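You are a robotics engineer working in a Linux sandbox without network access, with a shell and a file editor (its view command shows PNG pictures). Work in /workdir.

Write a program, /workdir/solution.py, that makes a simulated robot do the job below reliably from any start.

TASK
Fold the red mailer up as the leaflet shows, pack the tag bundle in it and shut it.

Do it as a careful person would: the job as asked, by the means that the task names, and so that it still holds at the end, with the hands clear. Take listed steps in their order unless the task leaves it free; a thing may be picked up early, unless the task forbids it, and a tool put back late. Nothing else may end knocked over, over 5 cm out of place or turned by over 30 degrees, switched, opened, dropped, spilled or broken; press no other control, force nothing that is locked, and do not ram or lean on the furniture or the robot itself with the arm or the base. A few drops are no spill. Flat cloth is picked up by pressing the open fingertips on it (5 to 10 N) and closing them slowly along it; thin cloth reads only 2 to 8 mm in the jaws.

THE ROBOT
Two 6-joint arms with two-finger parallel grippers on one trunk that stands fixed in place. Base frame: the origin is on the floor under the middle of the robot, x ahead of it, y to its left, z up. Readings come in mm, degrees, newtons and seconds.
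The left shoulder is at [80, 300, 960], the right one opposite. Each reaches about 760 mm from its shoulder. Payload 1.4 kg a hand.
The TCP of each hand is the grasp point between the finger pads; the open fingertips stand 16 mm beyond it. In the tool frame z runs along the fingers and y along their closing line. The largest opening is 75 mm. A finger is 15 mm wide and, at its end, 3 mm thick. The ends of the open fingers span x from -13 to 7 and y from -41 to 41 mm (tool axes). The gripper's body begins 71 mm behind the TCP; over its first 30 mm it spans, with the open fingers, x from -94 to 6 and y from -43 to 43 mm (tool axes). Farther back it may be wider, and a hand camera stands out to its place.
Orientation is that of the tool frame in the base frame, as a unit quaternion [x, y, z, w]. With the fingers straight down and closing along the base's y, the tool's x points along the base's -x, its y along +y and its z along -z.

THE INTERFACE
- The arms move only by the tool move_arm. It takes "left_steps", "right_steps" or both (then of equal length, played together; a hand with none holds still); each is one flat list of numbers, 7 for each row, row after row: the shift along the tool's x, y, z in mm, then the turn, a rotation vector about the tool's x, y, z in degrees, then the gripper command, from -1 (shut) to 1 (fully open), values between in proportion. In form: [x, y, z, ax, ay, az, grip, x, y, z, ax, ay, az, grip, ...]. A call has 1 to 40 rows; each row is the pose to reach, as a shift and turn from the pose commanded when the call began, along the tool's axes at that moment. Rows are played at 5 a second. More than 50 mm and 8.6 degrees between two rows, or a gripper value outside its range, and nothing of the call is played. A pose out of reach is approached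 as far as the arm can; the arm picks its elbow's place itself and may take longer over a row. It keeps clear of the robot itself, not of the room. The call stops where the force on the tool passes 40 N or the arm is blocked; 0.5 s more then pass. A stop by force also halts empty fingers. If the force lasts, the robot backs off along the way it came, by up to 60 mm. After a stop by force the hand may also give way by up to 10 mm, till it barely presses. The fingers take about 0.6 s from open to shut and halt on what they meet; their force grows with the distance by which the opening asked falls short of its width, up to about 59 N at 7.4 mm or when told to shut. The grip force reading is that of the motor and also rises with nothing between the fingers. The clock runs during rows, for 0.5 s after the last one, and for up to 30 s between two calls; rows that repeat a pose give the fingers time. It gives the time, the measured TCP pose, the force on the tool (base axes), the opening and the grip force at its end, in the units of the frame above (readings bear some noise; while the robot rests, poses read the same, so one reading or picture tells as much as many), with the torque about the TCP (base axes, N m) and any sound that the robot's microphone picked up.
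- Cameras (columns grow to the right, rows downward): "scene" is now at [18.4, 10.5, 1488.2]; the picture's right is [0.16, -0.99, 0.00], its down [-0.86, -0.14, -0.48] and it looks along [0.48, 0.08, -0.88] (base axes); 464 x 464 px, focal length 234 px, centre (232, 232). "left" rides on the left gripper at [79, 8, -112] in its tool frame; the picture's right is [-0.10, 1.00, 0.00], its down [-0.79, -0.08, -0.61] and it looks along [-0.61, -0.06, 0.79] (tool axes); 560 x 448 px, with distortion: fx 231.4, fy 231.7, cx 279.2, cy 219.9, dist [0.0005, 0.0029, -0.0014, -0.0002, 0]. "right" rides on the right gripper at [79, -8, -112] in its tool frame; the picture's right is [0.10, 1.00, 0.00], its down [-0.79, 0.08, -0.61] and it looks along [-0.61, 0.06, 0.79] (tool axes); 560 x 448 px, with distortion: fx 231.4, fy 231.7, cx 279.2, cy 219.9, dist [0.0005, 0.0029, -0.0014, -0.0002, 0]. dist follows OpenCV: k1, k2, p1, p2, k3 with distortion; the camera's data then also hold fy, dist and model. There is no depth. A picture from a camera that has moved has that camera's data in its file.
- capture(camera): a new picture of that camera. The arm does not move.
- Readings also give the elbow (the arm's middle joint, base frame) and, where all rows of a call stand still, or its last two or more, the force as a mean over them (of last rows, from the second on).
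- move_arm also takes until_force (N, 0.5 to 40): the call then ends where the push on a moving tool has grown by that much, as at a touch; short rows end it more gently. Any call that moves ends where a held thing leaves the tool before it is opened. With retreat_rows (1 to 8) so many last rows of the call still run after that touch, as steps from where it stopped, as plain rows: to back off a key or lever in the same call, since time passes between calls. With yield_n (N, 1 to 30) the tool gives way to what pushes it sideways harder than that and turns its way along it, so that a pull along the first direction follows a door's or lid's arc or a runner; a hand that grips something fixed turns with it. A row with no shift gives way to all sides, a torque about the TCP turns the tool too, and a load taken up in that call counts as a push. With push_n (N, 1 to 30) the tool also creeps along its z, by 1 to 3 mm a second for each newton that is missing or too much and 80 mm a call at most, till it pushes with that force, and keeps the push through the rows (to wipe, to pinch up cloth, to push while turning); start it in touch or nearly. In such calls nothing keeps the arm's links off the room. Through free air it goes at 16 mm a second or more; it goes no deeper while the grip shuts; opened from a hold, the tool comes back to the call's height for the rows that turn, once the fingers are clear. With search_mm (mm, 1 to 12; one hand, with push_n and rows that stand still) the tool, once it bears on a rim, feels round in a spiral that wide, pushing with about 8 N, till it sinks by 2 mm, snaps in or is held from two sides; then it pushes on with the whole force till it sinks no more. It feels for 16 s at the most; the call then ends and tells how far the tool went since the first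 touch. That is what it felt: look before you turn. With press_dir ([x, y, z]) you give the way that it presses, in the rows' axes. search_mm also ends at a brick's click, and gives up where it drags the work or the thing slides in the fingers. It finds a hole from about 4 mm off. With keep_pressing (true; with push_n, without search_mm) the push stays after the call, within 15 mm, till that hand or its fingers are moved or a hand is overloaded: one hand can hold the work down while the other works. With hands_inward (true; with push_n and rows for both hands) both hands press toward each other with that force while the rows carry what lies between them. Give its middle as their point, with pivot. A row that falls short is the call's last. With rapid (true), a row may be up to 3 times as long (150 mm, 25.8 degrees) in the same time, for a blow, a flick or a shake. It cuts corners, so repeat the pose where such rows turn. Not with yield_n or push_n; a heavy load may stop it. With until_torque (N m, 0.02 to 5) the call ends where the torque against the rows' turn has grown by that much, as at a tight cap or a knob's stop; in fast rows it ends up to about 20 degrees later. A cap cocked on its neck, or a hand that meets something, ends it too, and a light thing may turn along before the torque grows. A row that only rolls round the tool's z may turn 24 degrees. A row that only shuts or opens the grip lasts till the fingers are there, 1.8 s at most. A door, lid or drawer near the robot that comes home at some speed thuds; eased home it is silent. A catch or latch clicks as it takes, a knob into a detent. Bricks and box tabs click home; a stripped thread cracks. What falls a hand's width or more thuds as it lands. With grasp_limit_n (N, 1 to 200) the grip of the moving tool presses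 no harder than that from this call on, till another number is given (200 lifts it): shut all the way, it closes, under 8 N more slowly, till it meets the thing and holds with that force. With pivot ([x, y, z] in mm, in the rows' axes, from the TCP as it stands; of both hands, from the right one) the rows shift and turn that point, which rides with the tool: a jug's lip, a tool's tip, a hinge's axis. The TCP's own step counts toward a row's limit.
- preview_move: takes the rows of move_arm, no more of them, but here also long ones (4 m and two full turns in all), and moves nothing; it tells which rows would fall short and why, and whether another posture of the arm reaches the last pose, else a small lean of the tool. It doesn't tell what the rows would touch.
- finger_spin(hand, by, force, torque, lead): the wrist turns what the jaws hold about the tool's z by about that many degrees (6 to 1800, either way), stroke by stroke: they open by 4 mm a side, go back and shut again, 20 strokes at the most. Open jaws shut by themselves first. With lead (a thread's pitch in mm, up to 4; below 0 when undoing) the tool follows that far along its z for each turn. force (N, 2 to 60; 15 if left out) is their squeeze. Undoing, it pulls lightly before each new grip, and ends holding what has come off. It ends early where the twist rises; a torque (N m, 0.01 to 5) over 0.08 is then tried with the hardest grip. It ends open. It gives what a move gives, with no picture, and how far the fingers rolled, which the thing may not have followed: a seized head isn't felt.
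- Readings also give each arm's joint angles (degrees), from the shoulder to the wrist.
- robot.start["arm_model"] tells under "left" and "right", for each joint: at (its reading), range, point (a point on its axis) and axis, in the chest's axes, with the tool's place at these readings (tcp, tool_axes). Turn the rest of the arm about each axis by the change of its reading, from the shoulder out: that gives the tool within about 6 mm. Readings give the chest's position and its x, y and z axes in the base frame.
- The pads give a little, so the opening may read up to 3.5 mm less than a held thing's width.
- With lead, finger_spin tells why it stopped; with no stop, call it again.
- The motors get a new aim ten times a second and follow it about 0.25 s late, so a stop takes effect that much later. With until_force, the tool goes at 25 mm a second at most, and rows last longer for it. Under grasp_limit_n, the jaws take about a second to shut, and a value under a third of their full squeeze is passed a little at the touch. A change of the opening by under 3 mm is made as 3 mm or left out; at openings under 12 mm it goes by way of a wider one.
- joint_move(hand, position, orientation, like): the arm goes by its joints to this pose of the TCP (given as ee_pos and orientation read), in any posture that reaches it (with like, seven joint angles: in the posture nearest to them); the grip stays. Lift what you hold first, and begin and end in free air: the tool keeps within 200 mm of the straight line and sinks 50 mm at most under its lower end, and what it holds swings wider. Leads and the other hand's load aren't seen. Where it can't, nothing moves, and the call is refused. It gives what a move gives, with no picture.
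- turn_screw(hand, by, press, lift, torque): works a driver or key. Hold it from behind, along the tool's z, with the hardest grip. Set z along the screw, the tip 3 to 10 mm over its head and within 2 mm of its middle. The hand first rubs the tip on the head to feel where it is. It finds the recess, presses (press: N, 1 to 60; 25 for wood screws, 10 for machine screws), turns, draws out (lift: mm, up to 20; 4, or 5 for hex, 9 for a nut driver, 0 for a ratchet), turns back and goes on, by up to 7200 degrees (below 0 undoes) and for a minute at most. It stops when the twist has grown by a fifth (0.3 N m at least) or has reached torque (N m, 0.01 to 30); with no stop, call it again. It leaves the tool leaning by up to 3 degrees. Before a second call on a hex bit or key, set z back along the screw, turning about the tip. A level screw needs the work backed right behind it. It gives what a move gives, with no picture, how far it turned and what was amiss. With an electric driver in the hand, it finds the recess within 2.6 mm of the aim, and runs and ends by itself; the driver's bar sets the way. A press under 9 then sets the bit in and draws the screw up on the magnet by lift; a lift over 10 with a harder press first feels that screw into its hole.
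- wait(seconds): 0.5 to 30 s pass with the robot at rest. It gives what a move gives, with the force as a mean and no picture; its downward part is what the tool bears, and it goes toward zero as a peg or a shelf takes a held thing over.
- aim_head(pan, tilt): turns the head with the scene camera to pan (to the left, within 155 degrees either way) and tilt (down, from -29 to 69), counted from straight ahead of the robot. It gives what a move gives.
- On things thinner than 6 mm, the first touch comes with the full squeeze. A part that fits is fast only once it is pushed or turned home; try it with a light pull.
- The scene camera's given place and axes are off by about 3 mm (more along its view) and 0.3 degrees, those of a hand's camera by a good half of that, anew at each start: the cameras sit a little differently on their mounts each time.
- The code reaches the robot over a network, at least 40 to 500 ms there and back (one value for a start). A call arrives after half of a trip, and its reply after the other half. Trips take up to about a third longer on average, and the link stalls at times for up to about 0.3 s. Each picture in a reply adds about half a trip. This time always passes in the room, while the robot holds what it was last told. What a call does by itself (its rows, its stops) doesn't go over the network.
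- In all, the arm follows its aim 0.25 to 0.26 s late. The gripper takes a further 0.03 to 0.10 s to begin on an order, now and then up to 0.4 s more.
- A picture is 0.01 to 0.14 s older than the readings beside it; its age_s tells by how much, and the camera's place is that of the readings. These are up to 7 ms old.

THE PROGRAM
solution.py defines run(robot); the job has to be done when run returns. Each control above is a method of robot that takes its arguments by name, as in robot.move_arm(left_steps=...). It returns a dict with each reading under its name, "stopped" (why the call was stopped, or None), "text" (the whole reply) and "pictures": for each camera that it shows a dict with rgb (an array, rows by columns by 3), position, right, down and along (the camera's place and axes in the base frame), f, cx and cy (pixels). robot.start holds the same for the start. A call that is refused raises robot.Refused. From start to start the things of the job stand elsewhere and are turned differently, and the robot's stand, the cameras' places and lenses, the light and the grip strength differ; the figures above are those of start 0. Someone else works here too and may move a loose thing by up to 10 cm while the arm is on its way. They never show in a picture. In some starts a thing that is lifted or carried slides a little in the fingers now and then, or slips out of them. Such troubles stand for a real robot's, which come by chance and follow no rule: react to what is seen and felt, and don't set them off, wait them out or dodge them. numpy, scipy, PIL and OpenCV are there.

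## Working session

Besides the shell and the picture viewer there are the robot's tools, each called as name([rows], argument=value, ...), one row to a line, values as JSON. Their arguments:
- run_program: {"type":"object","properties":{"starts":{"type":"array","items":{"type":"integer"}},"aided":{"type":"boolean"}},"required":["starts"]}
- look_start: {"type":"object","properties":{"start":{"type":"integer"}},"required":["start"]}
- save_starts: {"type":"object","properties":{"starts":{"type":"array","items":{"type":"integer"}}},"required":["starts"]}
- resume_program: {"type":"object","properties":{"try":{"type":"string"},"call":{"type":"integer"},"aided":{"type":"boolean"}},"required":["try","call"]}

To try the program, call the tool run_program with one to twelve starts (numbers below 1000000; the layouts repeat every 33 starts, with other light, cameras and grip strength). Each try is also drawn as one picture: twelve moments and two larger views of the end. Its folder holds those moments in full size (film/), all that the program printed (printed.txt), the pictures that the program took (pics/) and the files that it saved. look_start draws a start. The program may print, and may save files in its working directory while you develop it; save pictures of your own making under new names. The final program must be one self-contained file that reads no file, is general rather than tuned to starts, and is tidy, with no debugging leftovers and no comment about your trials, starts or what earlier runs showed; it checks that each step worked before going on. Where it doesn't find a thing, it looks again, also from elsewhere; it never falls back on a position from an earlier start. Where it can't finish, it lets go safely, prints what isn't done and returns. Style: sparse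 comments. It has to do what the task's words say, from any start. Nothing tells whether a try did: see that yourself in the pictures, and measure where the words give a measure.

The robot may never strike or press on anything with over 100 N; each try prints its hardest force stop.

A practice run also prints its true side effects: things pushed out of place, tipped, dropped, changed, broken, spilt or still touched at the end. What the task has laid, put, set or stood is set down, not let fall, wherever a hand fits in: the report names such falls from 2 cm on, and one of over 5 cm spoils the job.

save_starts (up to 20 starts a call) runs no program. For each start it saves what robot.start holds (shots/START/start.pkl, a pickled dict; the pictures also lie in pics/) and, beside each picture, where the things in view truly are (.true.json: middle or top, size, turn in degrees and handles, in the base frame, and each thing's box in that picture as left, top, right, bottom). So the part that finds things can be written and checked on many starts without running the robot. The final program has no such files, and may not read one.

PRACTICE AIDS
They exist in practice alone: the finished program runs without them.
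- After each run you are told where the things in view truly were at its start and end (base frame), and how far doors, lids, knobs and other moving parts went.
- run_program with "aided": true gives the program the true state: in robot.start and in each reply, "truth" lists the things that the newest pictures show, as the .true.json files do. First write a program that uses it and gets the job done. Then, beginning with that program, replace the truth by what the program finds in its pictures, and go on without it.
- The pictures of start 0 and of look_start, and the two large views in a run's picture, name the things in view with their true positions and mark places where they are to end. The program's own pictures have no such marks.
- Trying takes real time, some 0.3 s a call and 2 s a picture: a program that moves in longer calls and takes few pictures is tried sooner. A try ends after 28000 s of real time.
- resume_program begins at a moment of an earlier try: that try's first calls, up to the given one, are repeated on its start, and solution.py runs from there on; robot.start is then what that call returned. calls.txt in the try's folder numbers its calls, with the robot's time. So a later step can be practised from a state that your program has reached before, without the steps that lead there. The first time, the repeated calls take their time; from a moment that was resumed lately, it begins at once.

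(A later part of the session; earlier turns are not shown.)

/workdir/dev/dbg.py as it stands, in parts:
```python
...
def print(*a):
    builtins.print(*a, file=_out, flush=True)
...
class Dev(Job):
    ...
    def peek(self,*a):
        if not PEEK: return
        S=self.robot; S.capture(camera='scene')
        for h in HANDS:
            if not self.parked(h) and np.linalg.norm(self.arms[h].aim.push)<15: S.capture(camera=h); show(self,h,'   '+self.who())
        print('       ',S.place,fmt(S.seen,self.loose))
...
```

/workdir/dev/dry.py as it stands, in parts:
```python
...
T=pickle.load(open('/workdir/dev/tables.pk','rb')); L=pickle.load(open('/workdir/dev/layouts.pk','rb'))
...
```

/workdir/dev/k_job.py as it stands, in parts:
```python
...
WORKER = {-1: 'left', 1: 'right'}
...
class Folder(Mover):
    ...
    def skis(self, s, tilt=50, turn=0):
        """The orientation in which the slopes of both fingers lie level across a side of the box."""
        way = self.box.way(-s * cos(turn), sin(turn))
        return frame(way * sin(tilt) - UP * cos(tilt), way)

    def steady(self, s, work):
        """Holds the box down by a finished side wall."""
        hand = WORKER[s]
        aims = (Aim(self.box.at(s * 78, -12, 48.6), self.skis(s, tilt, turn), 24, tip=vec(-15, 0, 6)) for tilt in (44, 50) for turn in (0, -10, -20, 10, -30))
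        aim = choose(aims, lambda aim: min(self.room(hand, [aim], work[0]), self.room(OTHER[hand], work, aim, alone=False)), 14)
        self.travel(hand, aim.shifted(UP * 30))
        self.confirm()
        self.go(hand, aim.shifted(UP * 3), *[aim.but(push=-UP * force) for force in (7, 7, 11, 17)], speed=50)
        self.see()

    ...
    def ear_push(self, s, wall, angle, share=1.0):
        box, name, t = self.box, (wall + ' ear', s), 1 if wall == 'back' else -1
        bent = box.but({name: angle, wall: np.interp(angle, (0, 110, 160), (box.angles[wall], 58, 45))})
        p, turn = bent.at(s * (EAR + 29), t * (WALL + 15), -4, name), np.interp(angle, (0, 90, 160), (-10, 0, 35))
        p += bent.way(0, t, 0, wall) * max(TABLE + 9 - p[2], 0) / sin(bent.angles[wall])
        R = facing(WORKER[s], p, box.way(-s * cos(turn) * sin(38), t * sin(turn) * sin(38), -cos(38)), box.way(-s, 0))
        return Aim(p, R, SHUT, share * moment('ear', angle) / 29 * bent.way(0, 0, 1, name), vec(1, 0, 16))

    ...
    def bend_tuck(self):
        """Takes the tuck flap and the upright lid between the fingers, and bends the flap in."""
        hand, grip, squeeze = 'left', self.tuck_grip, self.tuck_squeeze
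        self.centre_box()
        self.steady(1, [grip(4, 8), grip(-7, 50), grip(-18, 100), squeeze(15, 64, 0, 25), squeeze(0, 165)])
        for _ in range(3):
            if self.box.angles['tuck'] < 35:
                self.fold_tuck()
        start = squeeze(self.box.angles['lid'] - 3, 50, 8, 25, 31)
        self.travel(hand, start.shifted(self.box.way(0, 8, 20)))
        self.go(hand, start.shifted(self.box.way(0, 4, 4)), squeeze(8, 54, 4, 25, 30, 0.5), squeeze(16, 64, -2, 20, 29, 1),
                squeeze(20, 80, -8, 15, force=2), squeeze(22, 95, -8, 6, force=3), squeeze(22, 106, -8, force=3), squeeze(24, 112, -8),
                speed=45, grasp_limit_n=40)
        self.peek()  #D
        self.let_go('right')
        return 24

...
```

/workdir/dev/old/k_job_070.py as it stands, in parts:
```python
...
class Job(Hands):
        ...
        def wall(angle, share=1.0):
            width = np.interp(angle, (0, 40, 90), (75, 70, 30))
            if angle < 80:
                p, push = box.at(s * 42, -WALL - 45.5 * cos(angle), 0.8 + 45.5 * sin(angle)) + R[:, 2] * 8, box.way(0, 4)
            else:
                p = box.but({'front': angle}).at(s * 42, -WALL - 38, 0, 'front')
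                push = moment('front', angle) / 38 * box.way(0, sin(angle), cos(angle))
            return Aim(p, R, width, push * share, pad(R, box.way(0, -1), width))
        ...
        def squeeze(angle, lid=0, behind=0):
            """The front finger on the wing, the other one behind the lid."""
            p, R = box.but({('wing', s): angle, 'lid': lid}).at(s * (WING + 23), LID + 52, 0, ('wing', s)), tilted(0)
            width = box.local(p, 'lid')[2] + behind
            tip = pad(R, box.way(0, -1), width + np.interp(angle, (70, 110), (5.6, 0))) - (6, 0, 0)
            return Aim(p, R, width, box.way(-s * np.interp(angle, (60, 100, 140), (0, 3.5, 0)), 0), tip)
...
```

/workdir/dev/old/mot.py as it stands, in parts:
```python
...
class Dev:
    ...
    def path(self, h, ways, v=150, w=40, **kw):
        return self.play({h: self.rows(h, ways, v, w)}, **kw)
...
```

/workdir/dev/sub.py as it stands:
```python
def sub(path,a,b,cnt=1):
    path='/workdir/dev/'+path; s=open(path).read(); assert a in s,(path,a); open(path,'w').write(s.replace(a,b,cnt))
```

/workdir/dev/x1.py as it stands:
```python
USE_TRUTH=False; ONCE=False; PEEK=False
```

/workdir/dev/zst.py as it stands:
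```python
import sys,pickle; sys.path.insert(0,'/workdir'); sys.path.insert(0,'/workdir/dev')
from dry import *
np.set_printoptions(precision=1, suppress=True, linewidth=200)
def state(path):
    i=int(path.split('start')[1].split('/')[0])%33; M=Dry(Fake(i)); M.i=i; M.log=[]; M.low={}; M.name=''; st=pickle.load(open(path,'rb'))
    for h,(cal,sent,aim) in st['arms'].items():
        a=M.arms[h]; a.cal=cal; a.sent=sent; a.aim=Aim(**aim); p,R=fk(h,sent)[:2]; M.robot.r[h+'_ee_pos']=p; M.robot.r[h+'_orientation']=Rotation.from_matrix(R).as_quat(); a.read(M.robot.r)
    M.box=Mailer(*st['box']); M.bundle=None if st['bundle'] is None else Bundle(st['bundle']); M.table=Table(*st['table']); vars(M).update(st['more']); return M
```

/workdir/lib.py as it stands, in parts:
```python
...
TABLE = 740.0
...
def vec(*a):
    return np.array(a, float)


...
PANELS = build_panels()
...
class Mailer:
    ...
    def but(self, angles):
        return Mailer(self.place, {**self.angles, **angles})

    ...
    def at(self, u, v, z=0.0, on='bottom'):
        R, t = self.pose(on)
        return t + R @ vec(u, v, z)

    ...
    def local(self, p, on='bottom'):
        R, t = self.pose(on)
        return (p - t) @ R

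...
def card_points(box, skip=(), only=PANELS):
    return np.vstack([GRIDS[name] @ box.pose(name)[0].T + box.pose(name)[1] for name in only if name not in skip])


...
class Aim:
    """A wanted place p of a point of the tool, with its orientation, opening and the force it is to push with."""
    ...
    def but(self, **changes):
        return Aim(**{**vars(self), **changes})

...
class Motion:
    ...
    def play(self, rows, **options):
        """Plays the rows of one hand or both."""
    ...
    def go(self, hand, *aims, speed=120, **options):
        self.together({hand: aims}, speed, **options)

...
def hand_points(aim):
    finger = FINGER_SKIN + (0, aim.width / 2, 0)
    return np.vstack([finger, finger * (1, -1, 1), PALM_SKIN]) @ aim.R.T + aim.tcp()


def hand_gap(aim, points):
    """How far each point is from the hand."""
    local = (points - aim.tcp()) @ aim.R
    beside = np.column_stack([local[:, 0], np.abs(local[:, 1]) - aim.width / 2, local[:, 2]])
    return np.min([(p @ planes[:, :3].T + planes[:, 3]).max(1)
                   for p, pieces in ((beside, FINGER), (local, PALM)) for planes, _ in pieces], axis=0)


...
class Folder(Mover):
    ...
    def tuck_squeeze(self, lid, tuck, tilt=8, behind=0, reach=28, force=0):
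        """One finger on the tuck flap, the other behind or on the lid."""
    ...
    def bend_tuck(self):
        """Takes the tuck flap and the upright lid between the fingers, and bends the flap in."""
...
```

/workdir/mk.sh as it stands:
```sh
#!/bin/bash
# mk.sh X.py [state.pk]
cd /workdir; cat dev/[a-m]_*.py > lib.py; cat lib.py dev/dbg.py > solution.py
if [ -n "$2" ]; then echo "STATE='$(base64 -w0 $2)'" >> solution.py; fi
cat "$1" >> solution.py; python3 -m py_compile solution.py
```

```bash
cd /workdir && ls runs/100_start29 runs/100_start29/pics | tail -60 | tr '\n' ' '; tail -20 runs/100_start29/calls.txt | cut -c1-200
```

```text
458_left.json 458_left.png 459_right.json 459_right.png 465_scene.json 465_scene.png 466_left.json 466_left.png 467_right.json 467_right.png 471_scene.json 471_scene.png 473_scene.json 473_scene.png 474_right.json 474_right.png 476_scene.json 476_scene.png 477_right.json 477_right.png 485_scene.json 485_scene.png 486_left.json 486_left.png 487_right.json 487_right.png 493_scene.json 493_scene.png 494_left.json 494_left.png 495_right.json 495_right.png 499_scene.json 499_scene.png 501_scene.json 501_scene.png 502_right.json 502_right.png 504_scene.json 504_scene.png 505_right.json 505_right.png 510_scene.json 510_scene.png 511_left.json 511_left.png 512_right.json 512_right.png 523_scene.json 523_scene.png 524_left.json 524_left.png 526_scene.json 526_scene.png 527_scene.json 527_scene.png 528_scene.json 528_scene.png 529_scene.json 529_scene.png 487 1002.3 s capture
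488 1002.8 s capture
489 1003.3 s capture
490 1006.0 s move_arm
491 1010.6 s move_arm
492 1013.1 s move_arm
493 1016.6 s move_arm
494 1018.5 s move_arm
495 1020.4 s move_arm
496 1022.5 s move_arm
497 1026.2 s move_arm
498 1035.0 s wait
499 1037.5 s move_arm
500 1037.8 s capture
501 1038.3 s capture
502 1044.2 s move_arm
503 1044.5 s capture
504 1045.3 s capture
505 1046.0 s capture
506 1046.8 s capture
```

```bash
cd /workdir && ls runs/100_start29 | tr '\n' ' ' | cut -c1-400; ls runs/100_start29/film; python3 sheet.py 100_start29 510_scene 511_left 512_right 523_scene 524_left 529_scene -c 3 -s 1.0
```

```text
calls.txt film film.png out.txt pics printed.txt see004.pk see030.pk see036.pk see042.pk see047.pk see053.pk see058.pk see064.pk see070.pk see076.pk see081.pk see087.pk see093.pk see099.pk see104.pk see110.pk see115.pk see121.pk see124.pk see151.pk see155.pk see166.pk see173.pk see177.pk see183.pk see189.pk see192.pk see196.pk see203.pk see206.pk see210.pk see217.pk see225.pk see228.pk see232.pk s
00_0s.png
01_178s.png
02_372s.png
03_592s.png
04_646s.png
05_745s.png
06_808s.png
07_844s.png
08_907s.png
09_979s.png
10_1045s.png
11_1047s.png
```

View /workdir/v/a.png

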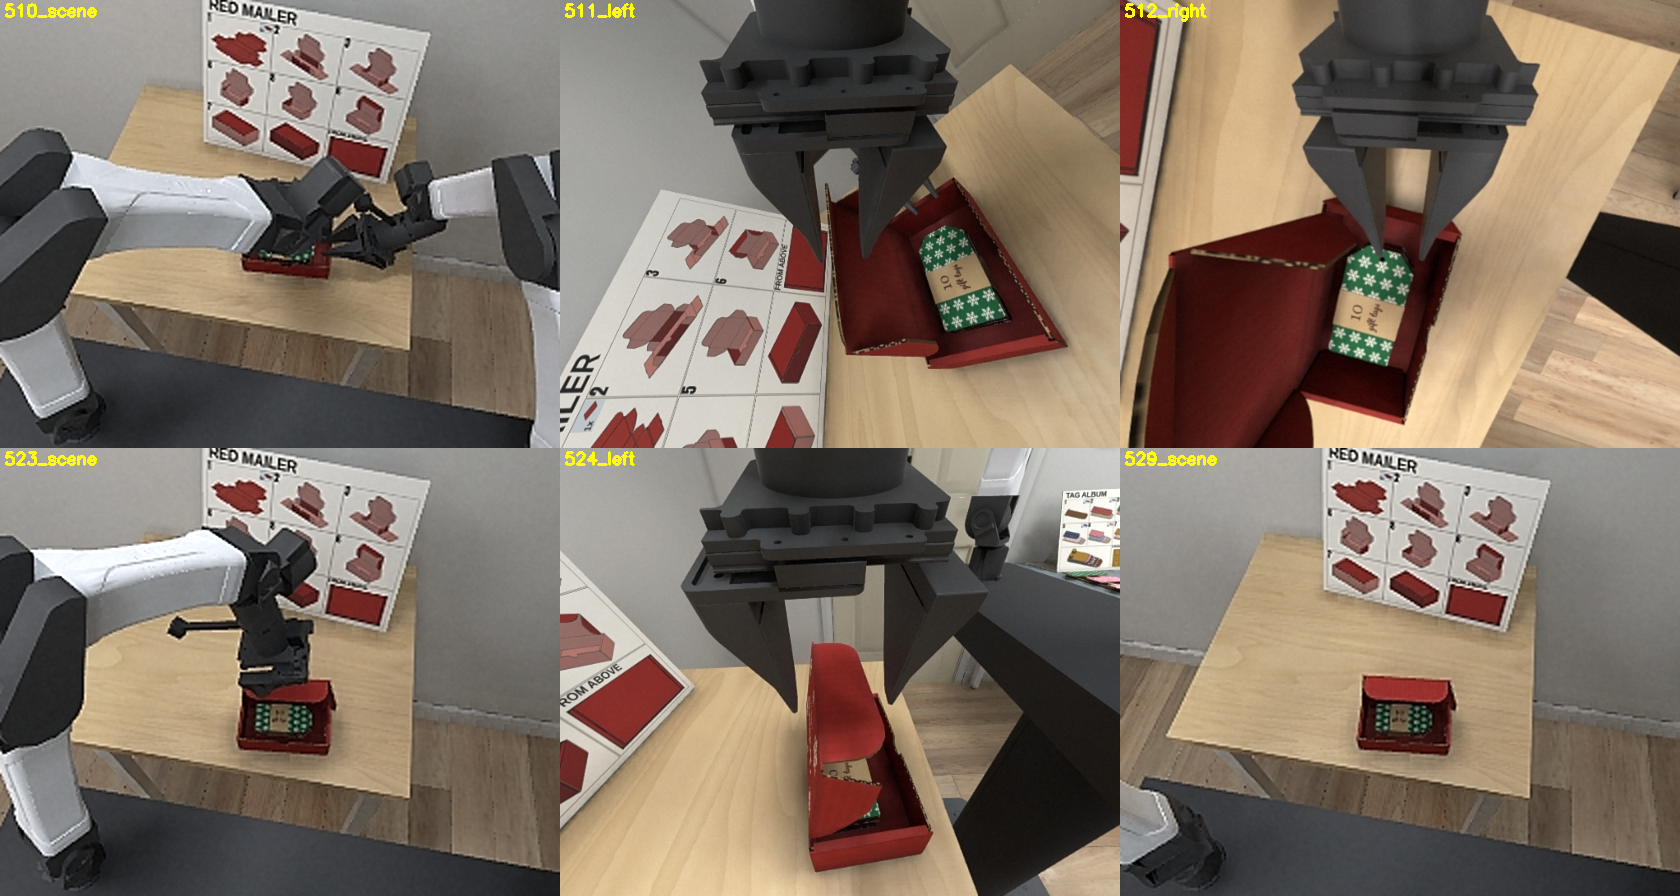

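```bash
cd /workdir && cat dev/x3.py; cat > dev/x3.py <<'EOF'
USE_TRUTH=False; ONCE=True; PEEK=True
def lid(self):
    hand, press = 'left', self.lid_press
    self.loose |= {'lid', 'tuck'}
    first = self.bend_tuck()
    self.loose |= {('wing',1),('wing',-1)}
    rows=[self.tuck_squeeze(a, 112, a - 32) for a in np.linspace(first, 75, int(75 - first) // 4 + 2)[1:]]
    for i in range(0,len(rows),3):
        self.play({hand: rows[i:i+3]}); self.peek()
    self.go(hand, press(75, 25, 42, 2), speed=45); self.peek()
    self.go(hand, press(78, 5, 52, 3), speed=45); self.peek()
    self.go(hand, press(89, 0, 56, 5), press(93, 0, 56, 10), press(93, 0, 56, 10), speed=30); self.peek()
def main(M,S): lid(M)
EOF
./mk.sh dev/x3.py runs/100_start29/state10.pk
```

```text
USE_TRUTH=False; ONCE=True; SAVE=False
_d=Dev.drag
def drag(M,rows,force):
    n=len(rows['left']); idx=np.unique(np.linspace(0,n-1,int(n/3.5)+2).round().astype(int))
    _d(M,{h:[r[i] for i in idx] for h,r in rows.items()},force,240)
    M.k=getattr(M,'k',0)+1
    if M.k>5: raise RuntimeError('stop')
Dev.drag=drag
def main(M,S):
    M.survey(); M.calibrate(3); M.bring_blank()
```

resume_program(try="100_start29", call=476, aided=true)

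```text
start 29: the program ran to its end; ended at 1039 s after 50 calls; force stops 1, the hardest at 40 N; side effects: tag mailer lid is still touched; tag mailer flap is still touched; picture: runs/103_start29/film.png
truly, at the start (base frame, mm): red mailer middle [463.0, 235.0, 741.0], turned 177.0 degrees; tag bundle middle [509.0, -85.0, 751.0], turned 156.0 degrees; red mailer inside top [462.0, 231.0, 742.0], turned 177.0 degrees; red mailer right inner wall middle [307.0, 243.0, 741.0], turned to 0.0 degrees (shut 90.0, open 0.0); red mailer right wall top middle [332.0, 242.0, 741.0], turned to -0.0 degrees (shut 90.0, open 0.0); red mailer right front ear middle [368.0, 308.0, 741.0], turned to -0.0 degrees (shut 90.0, open 0.0); red mailer right outer wall middle [358.0, 241.0, 741.0], turned to -0.0 degrees (shut 90.0, open 0.0); red mailer right back ear middle [361.0, 173.0, 741.0], turned to 0.0 degrees (shut 90.0, open 0.0); red mailer front wall middle [466.0, 304.0, 741.0], turned to 0.0 degrees (shut 90.0, open 0.0); red mailer back wall middle [459.0, 166.0, 741.0], turned to -0.0 degrees (shut 90.0, open 0.0); red mailer right lid wing middle [366.0, 101.0, 741.0], turned to 0.0 degrees (shut 90.0, open 0.0); red mailer lid middle [456.0, 98.0, 741.0], turned to -0.0 degrees (shut 90.0, open 0.0); red mailer left front ear middle [564.0, 298.0, 741.0], turned to -0.0 degrees (shut 90.0, open 0.0); red mailer left outer wall middle [567.0, 230.0, 741.0], turned to -0.0 degrees (shut 90.0, open 0.0); red mailer left back ear middle [557.0, 163.0, 741.0], turned to 0.0 degrees (shut 90.0, open 0.0); red mailer left wall top middle [593.0, 229.0, 741.0], turned to -0.0 degrees (shut 90.0, open 0.0)
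truly, at the end (base frame, mm): red mailer middle [363.0, 67.0, 757.0], turned -85.0 degrees; tag bundle middle [377.0, 72.0, 765.0], turned -83.0 degrees; red mailer inside top [368.0, 68.0, 756.0], turned -85.0 degrees; red mailer lid middle [417.0, 73.0, 829.0], turned to 29.3 degrees (shut 90.0, open 0.0); red mailer right lid wing middle [408.0, -7.0, 828.0], turned to 70.5 degrees (shut 90.0, open 0.0); red mailer tuck flap middle [392.0, 70.0, 864.0], turned to 108.9 degrees (shut 90.0, open 0.0); red mailer back wall middle [415.0, 72.0, 763.0], turned to 88.9 degrees (shut 90.0, open 0.0); red mailer left lid wing middle [393.0, 143.0, 828.0], turned to 90.4 degrees (shut 90.0, open 0.0); red mailer front wall middle [328.0, 64.0, 794.0], turned to 89.5 degrees (shut 90.0, open 0.0); red mailer right wall top middle [387.0, -9.0, 800.0], turned to 97.6 degrees (shut 90.0, open 0.0); red mailer left wall top middle [372.0, 147.0, 801.0], turned to 92.0 degrees (shut 90.0, open 0.0); red mailer left inner wall middle [364.0, 144.0, 779.0], turned to 87.1 degrees (shut 90.0, open 0.0); red mailer left outer wall middle [364.0, 149.0, 779.0], turned to 89.4 degrees (shut 90.0, open 0.0); red mailer right back ear middle [404.0, -8.0, 768.0], turned to 89.4 degrees (shut 90.0, open 0.0); red mailer right outer wall middle [379.0, -12.0, 779.0], turned to 89.4 degrees (shut 90.0, open 0.0); red mailer left front ear middle [338.0, 144.0, 786.0], turned to 89.4 degrees (shut 90.0, open 0.0)
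truly, parts that move: red mailer right inner wall turns from 90 (shut) to 0 (open) degrees: 0 at the start, -0.6 to 112 on the way, 82.7 at the end; red mailer right wall top turns from 90 (shut) to 0 (open) degrees: -0 at the start, -0.7 to 102.9 on the way, 97.6 at the end; red mailer right front ear turns from 90 (shut) to 0 (open) degrees: -0 at the start, -1.4 to 94.6 on the way, 89.3 at the end; red mailer right outer wall turns from 90 (shut) to 0 (open) degrees: -0 at the start, -3.9 to 90.6 on the way, 89.4 at the end; red mailer right back ear turns from 90 (shut) to 0 (open) degrees: 0 at the start, -2.5 to 90.7 on the way, 89.4 at the end; red mailer front wall turns from 90 (shut) to 0 (open) degrees: 0 at the start, 0 to 89.5 on the way, 89.5 at the end; red mailer back wall turns from 90 (shut) to 0 (open) degrees: -0 at the start, -0 to 139.4 on the way, 88.9 at the end; red mailer right lid wing turns from 90 (shut) to 0 (open) degrees: 0 at the start, -0.1 to 158.5 on the way, 70.5 at the end
```

```bash
cd /workdir; cut -c1-200 runs/103_start29/out.txt | grep -v "stops so far"; ls runs/103_start29/pics | tr '\n' ' ' | sed 's/[0-9a-z_]*.json //g'
```

```text
 479 steady sr [422.  70. -87.] e[ 0.3 -1.3 -0.3] 0.97/437 lid=-6 tuck=3
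 482 steady sr [422.  71. -87.] e[ 0.1 -0.4 -0.2] 0.96/429 lid=-7 tuck=1
 489 fold_tuck slr [422.  71. -87.] e[-0.3 -0.5 -0.2] 0.88/463 lid=-4 tuck=49
493    bend_tuck l at[ -8.7  11.1 111.2] err[ 3.3 21.5  1. ] push[ 0.6 -5.  -2.7] F[-1.6 -6.3 -4.8] w30.0
        [421.  71. -86.] lid=5 tuck=130
497    lid l at[-11.  -21.4  97.4] err[1.  0.6 0. ] push[-0.4  0.3  0.8] F[-2.5 -4.8 -2. ] w30.4
498    lid r at[126.1   2.1  83.1] err[ 3.6  5.9 -4.1] push[-2.9 -0.2  0.2] F[-0.5 -1.3  2.1] w24.0
        [403.  71. -83.] lid=20 tuck=135 Lw=90 Rw=70
501    lid l at[-10.4 -23.7  85.1] err[1.6 6.9 2.7] push[-0.2 -1.4 -0.9] F[-1.4 -3.4 -2.3] w30.6
502    lid r at[126.1   2.3  83.3] err[ 3.6  6.1 -3.9] push[-2.9 -0.2 -0.1] F[-0.3 -0.4  1.6] w24.0
        [403.  71. -83.] lid=25 tuck=138 Lw=90 Rw=70
505    lid l at[ -8.4 -22.8  74.3] err[ 3.6 13.3  8.3] push[ 0.2 -2.6 -1.7] F[-0.2 -2.5 -2. ] w30.8
506    lid r at[126.2   2.6  83.8] err[ 3.7  6.4 -3.4] push[-3.3 -0.7 -0.3] F[-0.9 -1.   2.6] w24.0
        [399.  70. -85.] lid=26 tuck=136 Lw=90 Rw=70
509    lid l at[ -3.9 -16.8  70.3] err[ 8.1 21.2 21.3] push[ 0.8 -1.2 -9.6] F[ 0.4 -0.6 -8.9] w31.2
510    lid r at[126.2   2.6  84. ] err[ 3.7  6.4 -3.2] push[-3.5 -0.4 -0.5] F[ 0.2 -1.1  0.4] w24.0
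        [390.  67. -84.] lid=27 tuck=147 Lw=90 Rw=69
513    lid l at[ -3.8 -11.8  71.6] err[ 8.2 26.1 28.4] push[ 1.5 -3.7 -9.3] F[ 2.2 -4.  -9.6] w31.2
514    lid r at[126.2   2.7  84.1] err[ 3.7  6.5 -3.1] push[-3.6 -0.3 -0.6] F[ 0.3 -0.5  1.7] w24.0
        [390.  67. -84.] lid=27 tuck=152 Lw=90 Rw=68
517    lid l at[-12.4 -15.2  65.3] err[-0.4 -0.   0.2] push[ 0.  -0.  -2.8] F[ 1.7  1.8 -1.2] w41.6
518    lid r at[126.2   2.9  84.2] err[ 3.7  6.6 -2.9] push[-3.7 -0.6 -0.5] F[ 0.8 -1.5  1.4] w24.0
        [362.  67. -84.] lid=20 tuck=90 Lw=90 Rw=70
521    lid l at[-13.3 -15.4  61.9] err[-1.3  0.6  0. ] push[ 0.3 -0.4 -3.3] F[ 1.8  2.5 -2.5] w51.8
522    lid r at[125.9   3.   84.5] err[ 3.3  6.8 -2.7] push[-3.4 -0.3 -0.4] F[ 0.5 -1.1  0.8] w24.0
        [360.  67. -85.] lid=7 tuck=89 Lw=90 Rw=70
525    lid l at[-14.7   1.9  56.3] err[-2.7 19.4 11. ] push[  3.1  -1.  -23.5] F[  1.   -0.6 -23. ] w55.0
526    lid r at[125.9   3.   84.6] err[ 3.3  6.8 -2.6] push[-3.5 -0.3 -0.5] F[ 0.8 -2.4  0.7] w24.0
        [363.  67. -85.] lid=29 tuck=109 Lw=90 Rw=70
== end call 526 t=1037 cpu=2
530_scene.png 532_scene.png 533_right.png 535_scene.png 536_right.png 541_scene.png 542_left.png 543_right.png 546_scene.png 547_left.png 550_scene.png 551_left.png 552_right.png 554_scene.png 555_left.png 556_right.png 558_scene.png 559_left.png 560_right.png 562_scene.png 563_left.png 564_right.png 566_scene.png 567_left.png 568_right.png 570_scene.png 571_left.png 572_right.png 574_scene.png 575_left.png 576_right.png 578_scene.png 579_left.png 580_right.png 
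```

```bash
cd /workdir && python3 sheet.py 103_start29 543_right 547_left 552_right 551_left 556_right 564_right -c 3 -s 1.0
```

```text
(no output)
```

View /workdir/v/a.png

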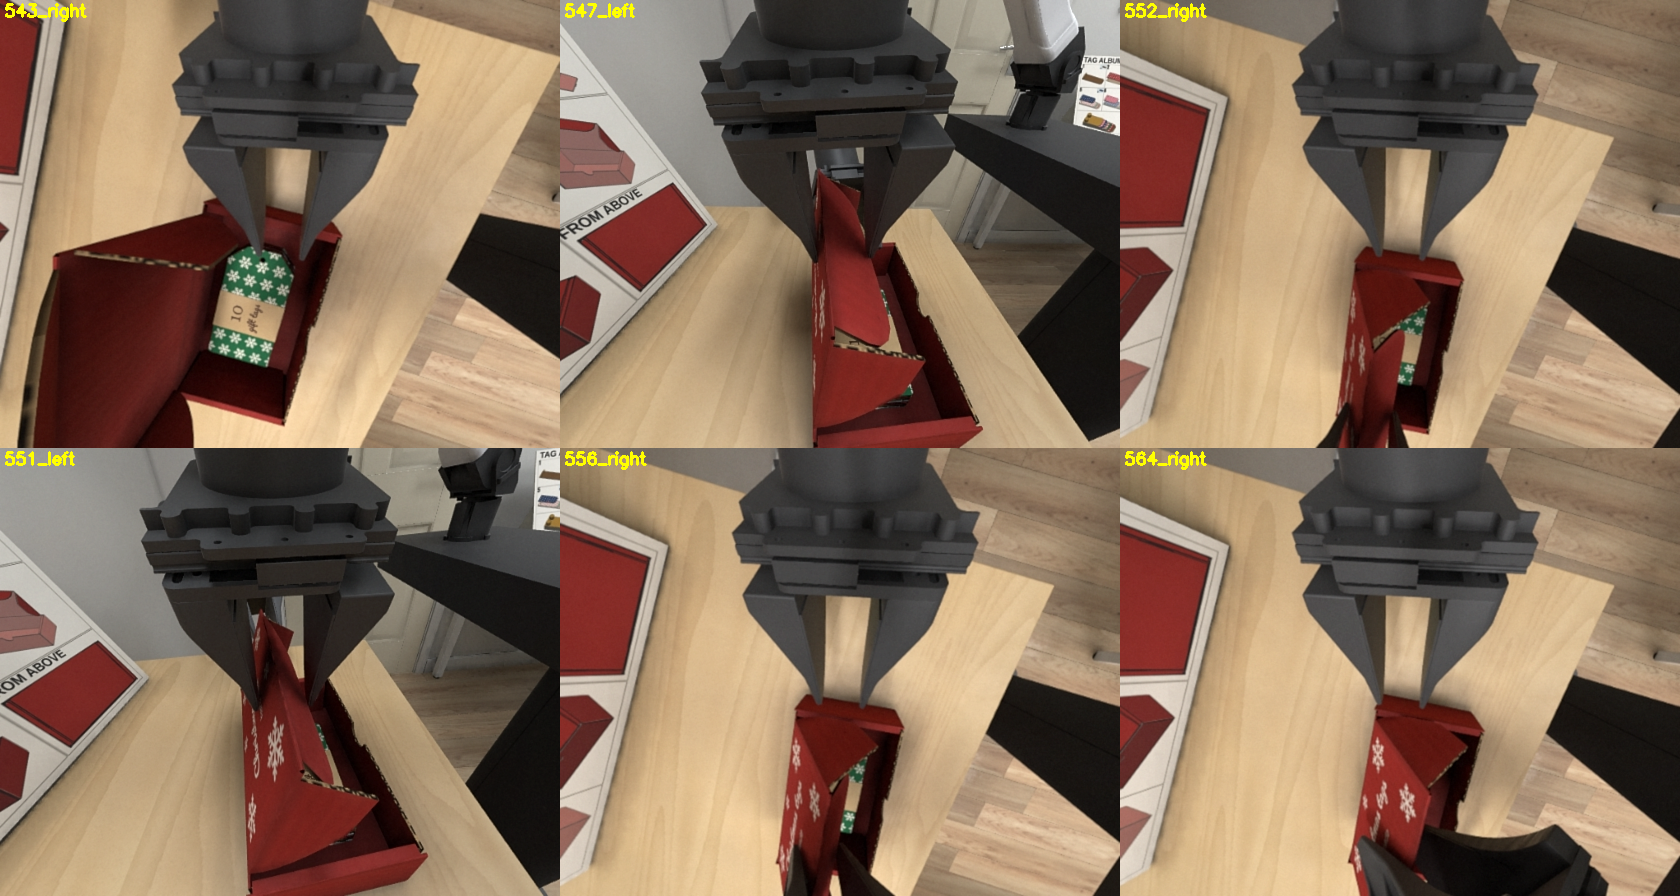

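```bash
cd /workdir && grep -A1 -h -E "^[0-9]+ +(bend_tuck|lid) l at" runs/0[789]*/out.txt | grep -v "^--" | cut -c1-150 | head -70; for d in runs/100_*; do echo $d $(grep inspect_lid $d/out.txt | cut -c1-110 | tail -2); done
```

```text
325    lid l at[-12.6  -9.1 112.2] err[-0.6  1.4  2.1] push[ 0.4 -0.2 -3. ] F[-1.8 -2.6 -4.3] w32.4
        [413.  92. -90.] lid=23 tuck=111 Lw=87 Rw=106
329    lid l at[-10.7 -37.3  45.8] err[1.3 0.7 2.6] push[ 1.7  9.  -9.9] F[ 0.   0.1 -5.1] w31.7
330    lid r at[127.2   5.2  92.7] err[-1.  -1.3 -0.9] push[2.5 0.  0.9] F[1.2 0.5 1.4] w24.1
334    lid l at[-10.5 -15.4  46.7] err[1.5 2.1 1.3] push[  0.5  -0.  -12.3] F[  2.3   2.4 -11.4] w56.2
335    lid r at[127.2   5.4  93. ] err[-1.  -1.  -0.6] push[2.1 0.3 0.7] F[ 0.9 -0.9  0.7] w24.1
339    lid l at[-10.3   5.  110.5] err[ 1.7 15.5  0.3] push[ 0.5 -3.7 -1.8] F[-1.  -5.3 -4.2] w31.8
        [415.  79. -88.] lid=9 tuck=126 Lw=87 Rw=87
343    lid l at[-12.3 -36.8  45.4] err[-0.3  1.1  2.2] push[ 0.2  3.6 -4.2] F[-0.2  0.2 -4.5] w31.8
344    lid r at[129.9   0.3  88.6] err[-1.4  2.4 -5. ] push[5.7 0.9 4. ] F[-0.4 -1.1  2. ] w24.1
348    lid l at[-12.6 -13.7  46.2] err[-0.6  3.8  0.8] push[  0.2  -1.1 -10.3] F[ -1.3  -1.9 -10.9] w55.6
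349    lid r at[130.    0.5  89.1] err[-1.4  2.7 -4.5] push[5.2 0.9 3.8] F[-0.1 -0.3  1.8] w24.1
362    lid l at[-13.7  -9.4 111.7] err[-1.7  1.1  1.6] push[ 0.6 -0.7 -2.8] F[ 0.7  2.1 -3.3] w31.7
        [412.  78. -89.] lid=22 tuck=114 Lw=88 Rw=106
366    lid l at[-12.5 -35.4  47.7] err[-0.5  2.5  4.5] push[  1.6   7.2 -10.5] F[ 0.7  0.4 -6.4] w31.5
367    lid r at[122.7   5.4  85.8] err[ 0.5  0.8 -1.3] push[ 0.3 -0.5  0.3] F[ 0.7 -0.   1. ] w24.1
371    lid l at[-11.6 -15.2  47.8] err[0.4 2.3 2.4] push[  0.6  -0.1 -14.6] F[  0.3   2.8 -13.8] w56.2
372    lid r at[122.5   5.6  86.3] err[ 0.4  1.  -0.9] push[ 0.2 -0.8  0.1] F[ 0.3 -0.  -0.1] w24.1
357    lid l at[-10.5   3.8 111.3] err[ 1.5 14.3  1.2] push[ 0.4 -3.1 -2.7] F[-2.7 -7.1 -4.3] w32.1
        [430.  80. -90.] lid=9 tuck=126 Lw=84 Rw=93
361    lid l at[-12.8 -34.8  45.5] err[-0.8  3.1  2.3] push[-0.5 -2.6  1.8] F[ 0.6  0.1 -4.2] w32.1
362    lid r at[123.4  -1.6  84.8] err[ 0.3  2.1 -2.4] push[0.9 0.2 1.2] F[-0.1  1.3  0.9] w24.0
366    lid l at[-12.1 -13.   47.2] err[-0.1  4.6  1.8] push[  0.9  -0.2 -11.9] F[ -1.7  -1.4 -11.5] w55.2
367    lid r at[123.3  -1.3  84.9] err[ 0.2  2.4 -2.2] push[0.9 0.2 1.2] F[0.6 0.3 1.2] w24.0
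349    lid l at[-14.1 -11.9 110.7] err[-2.1 -1.4  0.6] push[ 0.4 -0.4 -1.8] F[-1.6 -4.2 -3.2] w32.0
        [415.  98. -93.] lid=24 tuck=110 Lw=86 Rw=106
353    lid l at[-11.4 -35.1  47.4] err[0.6 2.8 4.2] push[ 1.1  6.7 -8.7] F[ 0.7  0.4 -5.4] w31.7
354    lid r at[122.    3.5  85.5] err[ 0.3 -0.1 -1.6] push[0.3 0.8 1. ] F[-0.2 -0.8  2. ] w23.8
358    lid l at[-13.5 -10.7  58.5] err[-1.5  6.9 13.2] push[  2.4   5.4 -38. ] F[  3.1   7.1 -34.7] w55.1
359    lid r at[121.9   3.8  85.9] err[ 0.2  0.1 -1.3] push[0.1 0.9 0.8] F[-0.1 -0.9  1.2] w23.8
375    lid l at[-12.4 -10.9 109.4] err[-0.4 -0.4 -0.7] push[ 0.4 -0.7  0.3] F[ 3.   5.1 -0.6] w32.4
        [405. 100. -87.] lid=71 tuck=101 Lw=88 Rw=88
379    lid l at[ -5.  -11.8  73.5] err[ 7.  26.1 30.3] push[  3.2   4.6 -18.8] F[  2.    3.  -14.6] w31.3
380    lid r at[120.    4.   85.7] err[-1.3 -0.8 -1.5] push[3.1 0.2 1.3] F[ 0.2 -2.8  2.5] w24.1
373    lid l at[-12.3   0.8 113.4] err[-0.3 11.3  3.3] push[ 1.6 -2.8 -4.7] F[ 1.5  0.2 -2.7] w32.2
        [473.  74. -90.] lid=12 tuck=121 Lw=88 Rw=94
377    lid l at[-11.8 -36.3  45.8] err[0.2 1.6 2.6] push[ 0.7  4.3 -4.6] F[-0.1 -0.7 -3.4] w32.2
378    lid r at[123.4  -4.1  84.9] err[ 0.8  0.5 -2.3] push[ 0.7 -0.3  0.6] F[-1.  -0.5  2.1] w24.0
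382    lid l at[-12.4 -14.4  47.1] err[-0.4  3.1  1.7] push[  1.   -0.5 -11.8] F[  1.5   2.9 -10.5] w56.0
383    lid r at[123.4  -3.9  85.6] err[ 0.8  0.8 -1.6] push[ 0.1 -0.2  0.3] F[ 0.4 -0.2  1.8] w24.0
384    lid l at[-10.7   4.2 111.7] err[ 1.3 14.7  1.6] push[ 0.9 -3.4 -3.3] F[-0.  -2.5 -4.4] w32.2
        [429. 106. -87.] lid=9 tuck=124 Lw=87 Rw=86
388    lid l at[-11.2 -37.7  46.5] err[0.8 0.2 3.3] push[  2.5  13.6 -14.9] F[ 0.2 -1.9 -2.8] w32.2
389    lid r at[123.3  -3.4  82.2] err[ 0.2  0.9 -5. ] push[2.2 1.2 2.9] F[ 0.2 -0.6  1.4] w24.4
393    lid l at[-11.8 -14.3  46.1] err[0.2 3.3 0.7] push[  0.4  -1.2 -10.6] F[ -0.9  -1.7 -12.4] w55.4
394    lid r at[124.1  -4.1  82.5] err[ 1.   0.2 -4.6] push[1.1 0.9 2.2] F[ 1.2 -4.5  1.3] w24.4
411    lid l at[-12.7  -3.4 113.3] err[-0.7  7.1  3.1] push[ 0.9 -2.5 -5.6] F[ 2.1  3.1 -2.6] w31.5
        [429. 103. -89.] lid=16 tuck=117 Lw=88 Rw=101
415    lid l at[-12.  -38.9  46.6] err[-0.  -1.   3.4] push[  2.2  17.2 -20.7] F[ 0.1  0.3 -3.2] w31.9
416    lid r at[121.1   5.4  83.9] err[ 0.2  1.3 -3.3] push[ 1.8 -0.3  1.2] F[ 0.9 -1.3  1.2] w23.9
420    lid l at[-12.7 -15.1  46.6] err[-0.7  2.4  1.2] push[  0.2  -1.  -11.8] F[ 0.   1.2 -9.6] w55.5
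421    lid r at[120.8   5.5  84.4] err[-0.1  1.5 -2.8] push[1.6 0.1 1.2] F[ 0.5 -1.3  1.6] w23.9
361    bend_tuck l at[-11.8  -1.1 112.1] err[0.2 9.4 2. ] push[ 1.  -1.8 -2.7] F[ 0.1 -2.6 -4.9] w30.8
        [425.  75. -87.] lid=14 tuck=120
386    lid l at[-10.9 -37.3  44.2] err[1.1 0.6 1. ] push[ 0.6  3.3 -2.9] F[-0.6 -1.  -2.6] w32.4
        [429.  74. -96.] lid=75 tuck=83
391    lid l at[-10.9 -16.   48.7] err[1.1 1.6 3.3] push[  1.1   0.9 -16.2] F[  0.3   2.8 -18. ] w55.6
        [424.  75. -96.] lid=87 tuck=44
runs/100_start15 340 inspect_lid sl [399. 77. -87.] e[ 0. 0.4 -0.1] 0.95/524 lid=84/92 tuck=87 344 inspect_lid sr [400. 75. -87.] e[ 1.3 -1.5 -0.3] 0.92/542 lid=89 tuck=85
runs/100_start16 353 inspect_lid sl [400. 79. -87.] e[ 1.5 -0.6 -0. ] 0.98/446 lid=82/91 tuck=90 Ri=90/84 357 inspect_lid sr [400. 78. -87.] e[ 0.9 -1.2 -0.2] 0.98/568 lid=89 tuck=84 Ri=90/84
runs/100_start19 397 inspect_lid sl [404. 97. -87.] e[ 1.1 -0.6 0.1] 0.95/547 lid=84/91 tuck=97/88 Rw=87/96 401 inspect_lid sr [404. 97. -88.] e[ 1.2 -0.8 -0.1] 0.91/539 lid=89 tuck=84 Rw=87/96
runs/100_start21 423 inspect_lid sl [398. 79. -84.] e[ 0.5 -0.3 0. ] 0.96/521 lid=84/91 tuck=94/88 427 inspect_lid sr [398. 79. -84.] e[ 1.3 -0.5 -0.3] 0.92/515 lid=89 tuck=84
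runs/100_start23
runs/100_start24
runs/100_start25 395 inspect_lid sl [372. 72. -93.] e[ 0.2 -0.9 -0. ] 0.98/520 lid=83/92 tuck=89 399 inspect_lid sr [373. 70. -93.] e[ 1.3 -2.6 -0.3] 0.93/547 lid=89 tuck=85
runs/100_start26 381 inspect_lid sl [403. 79. -83.] e[ 0.7 -0.2 0.4] 0.97/529 lid=83/91 tuck=95/88 385 inspect_lid sr [403. 78. -83.] e[ 0.7 -0.8 -0. ] 0.96/471 lid=89 tuck=85
runs/100_start27
runs/100_start28
runs/100_start29 501 inspect_lid sl [363. 66. 96.] e[ 1.3 -0.8 179.9] 0.79/426 lid=23/11 tuck=52/82 Rt=90/97 Ri=90/83 Rw=8 502 play:629 < travel:832 < inspect_lid:1903 < lid:1896 < attempt:1966 [-94.5 201.6 130.6 92.8 21.3 59.
runs/100_start30 389 inspect_lid sl [460. 78. -84.] e[ 1. -0.1 0.2] 0.96/543 lid=84/91 tuck=95/88 393 inspect_lid sr [460. 77. -84.] e[ 0.7 -0.6 -0.2] 0.89/499 lid=89 tuck=84/88
```

```bash
cd /workdir
python3 - <<'EOF'
import sys; sys.path.insert(0,'dev')
from sub import sub
sub('k_job.py','''    def steady(self, s, work):
        """Holds the box down by a finished side wall."""
        hand = WORKER[s]
        aims = (Aim(self.box.at(s * 78, -12, 48.6), self.skis(s, tilt, turn), 24, tip=vec(-15, 0, 6)) for''','''    def steady(self, s, work, v=-12, width=24):
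        """Holds the box down by a finished side wall."""
        hand = WORKER[s]
        aims = (Aim(self.box.at(s * 78, v, 48.6), self.skis(s, tilt, turn), width, tip=vec(-15, 0, 6)) for''')
sub('k_job.py','''squeeze(15, 64, 0, 25), squeeze(0, 165)])''','''squeeze(15, 64, 0, 25), squeeze(0, 165)], -29, 14)''')
EOF
./mk.sh dev/x1.py; cd dev; python3 - <<'EOF'
from zst import *
M=state('/workdir/runs/100_start29/state10.pk')
for v,w in ((-12,24),(-24,14),(-29,14),(-31,12)):
  for tilt in (44,50):
    print(v,w,tilt,[ [round(hand_gap(Aim(M.box.at(78,v,48.6),M.skis(1,tilt,turn),w,tip=vec(-15,0,6)),card_points(M.box.but({'lid':l,'tuck':112}),only=[('wing',1),'tuck','lid'])).min()) for turn in (0,-10,-20,10,-30)] for l in (12,24)])
M=state('/workdir/runs/100_start29/state4.pk')
print(M.box.place,M.box.angles)
M.box=M.box.but({('front ear',1):90,'front':57,'back':50})
for first in (-25,-27,-32):
    a=M.ear_push(1,'back',first,0); print(M.box.local(a.p),a.R.T@M.box.R)
    for name in PANELS:
        g=hand_gap(a,card_points(M.box,only=[name])).min()
        if g<12: print(name,round(g,1))
    print('low',hand_points(a)[:,2].min()-TABLE)
EOF
cd ..; python3 sheet.py 100_start29 $(ls runs/100_start29/pics | grep png | sed 's/.png//' | awk -F_ '$1>=270 && $1<=283' | tr '\n' ' ') -c 3 -s 1.0; grep -n "sights\|stock" runs/100_start29/out.txt | cut -c1-220
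```

```text
-12 24 44 [[-2, -2, -2, 0, -4], [-1, -2, -2, 0, -2]]
-12 24 50 [[0, -2, -2, 2, -2], [-1, -2, -2, 0, -2]]
-24 14 44 [[8, 6, 4, 7, 2], [2, 0, -1, 3, -3]]
-24 14 50 [[8, 8, 6, 8, 4], [3, 2, 1, 4, -1]]
-29 14 44 [[10, 7, 5, 12, 3], [3, 3, 2, 5, 1]]
-29 14 50 [[12, 9, 6, 13, 4], [4, 4, 3, 6, 2]]
-31 12 44 [[10, 9, 8, 13, 5], [6, 6, 3, 6, 1]]
-31 12 50 [[12, 10, 9, 15, 6], [7, 7, 6, 6, 4]]
[408.8  74.8 -89.8] {'front': np.float64(53.463994032073884), 'back': np.float64(50.32375257886359), 'lid': np.float64(-15.9645545673709), 'tuck': 0.0, ('outer', -1): 0.0, ('top', -1): 0.0, ('inner', -1): 0.0, ('front ear', -1): np.float64(95.4464903690679), ('back ear', -1): np.float64(90.36268590809377), ('wing', -1): 0.0, ('outer', 1): 0.0, ('top', 1): 0.0, ('inner', 1): 0.0, ('front ear', 1): 0.0, ('back ear', 1): 0.0, ('wing', 1): 0.0}
[102.7  74.6   9. ] [[-0.8  0.   0.6]
 [-0.1  1.  -0.1]
 [-0.6 -0.1 -0.8]]
('back ear', 1) 1.7
low 5.090025528998353
[102.1  75.7   9. ] [[-0.8  0.   0.6]
 [-0.1  1.  -0.1]
 [-0.6 -0.1 -0.8]]
('back ear', 1) 2.8
low 5.090892019771559
[100.4  78.3   9. ] [[-0.8  0.   0.6]
 [-0.1  1.  -0.1]
 [-0.6 -0.1 -0.8]]
('back ear', 1) 4.6
low 5.0935356934991205
2: 3 stock [466.9 233.8 177.2] [ 4.3 -1.3  0.1] table 274 -170 504 [ 634. -138.]
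5:   sights  l0.99/238/11 l1.00/192/12 l1.00/243/5 r0.98/249/10 r1.00/131/12 r0.96/218/8 s0.98/318/3 cost 11.2 n 82 shift [-1.2 -0.3 -0.2]
6: 20 stock [465.9 233.6 177. ] [ 3.3 -1.5 -0. ] table 272 -170 504 [ 630. -138.]
28:   sights  l0.73/179/2 l0.81/169/2 l0.99/193/1 l0.89/201/2 l0.98/231/4 r0.95/206/2 r0.98/240/2 r1.00/203/1 r0.89/211/2 r0.97/230/3 s0.89/289/6 cost 38.4 n 148 shift [-3.5  0.4 -0.2 -0.5  0.6  0.1]
29: 148 stock [382.  111.7   2. ] [ 0.8 -0.1 -0. ] table 270 -170 506 [ 628. -136.]
```

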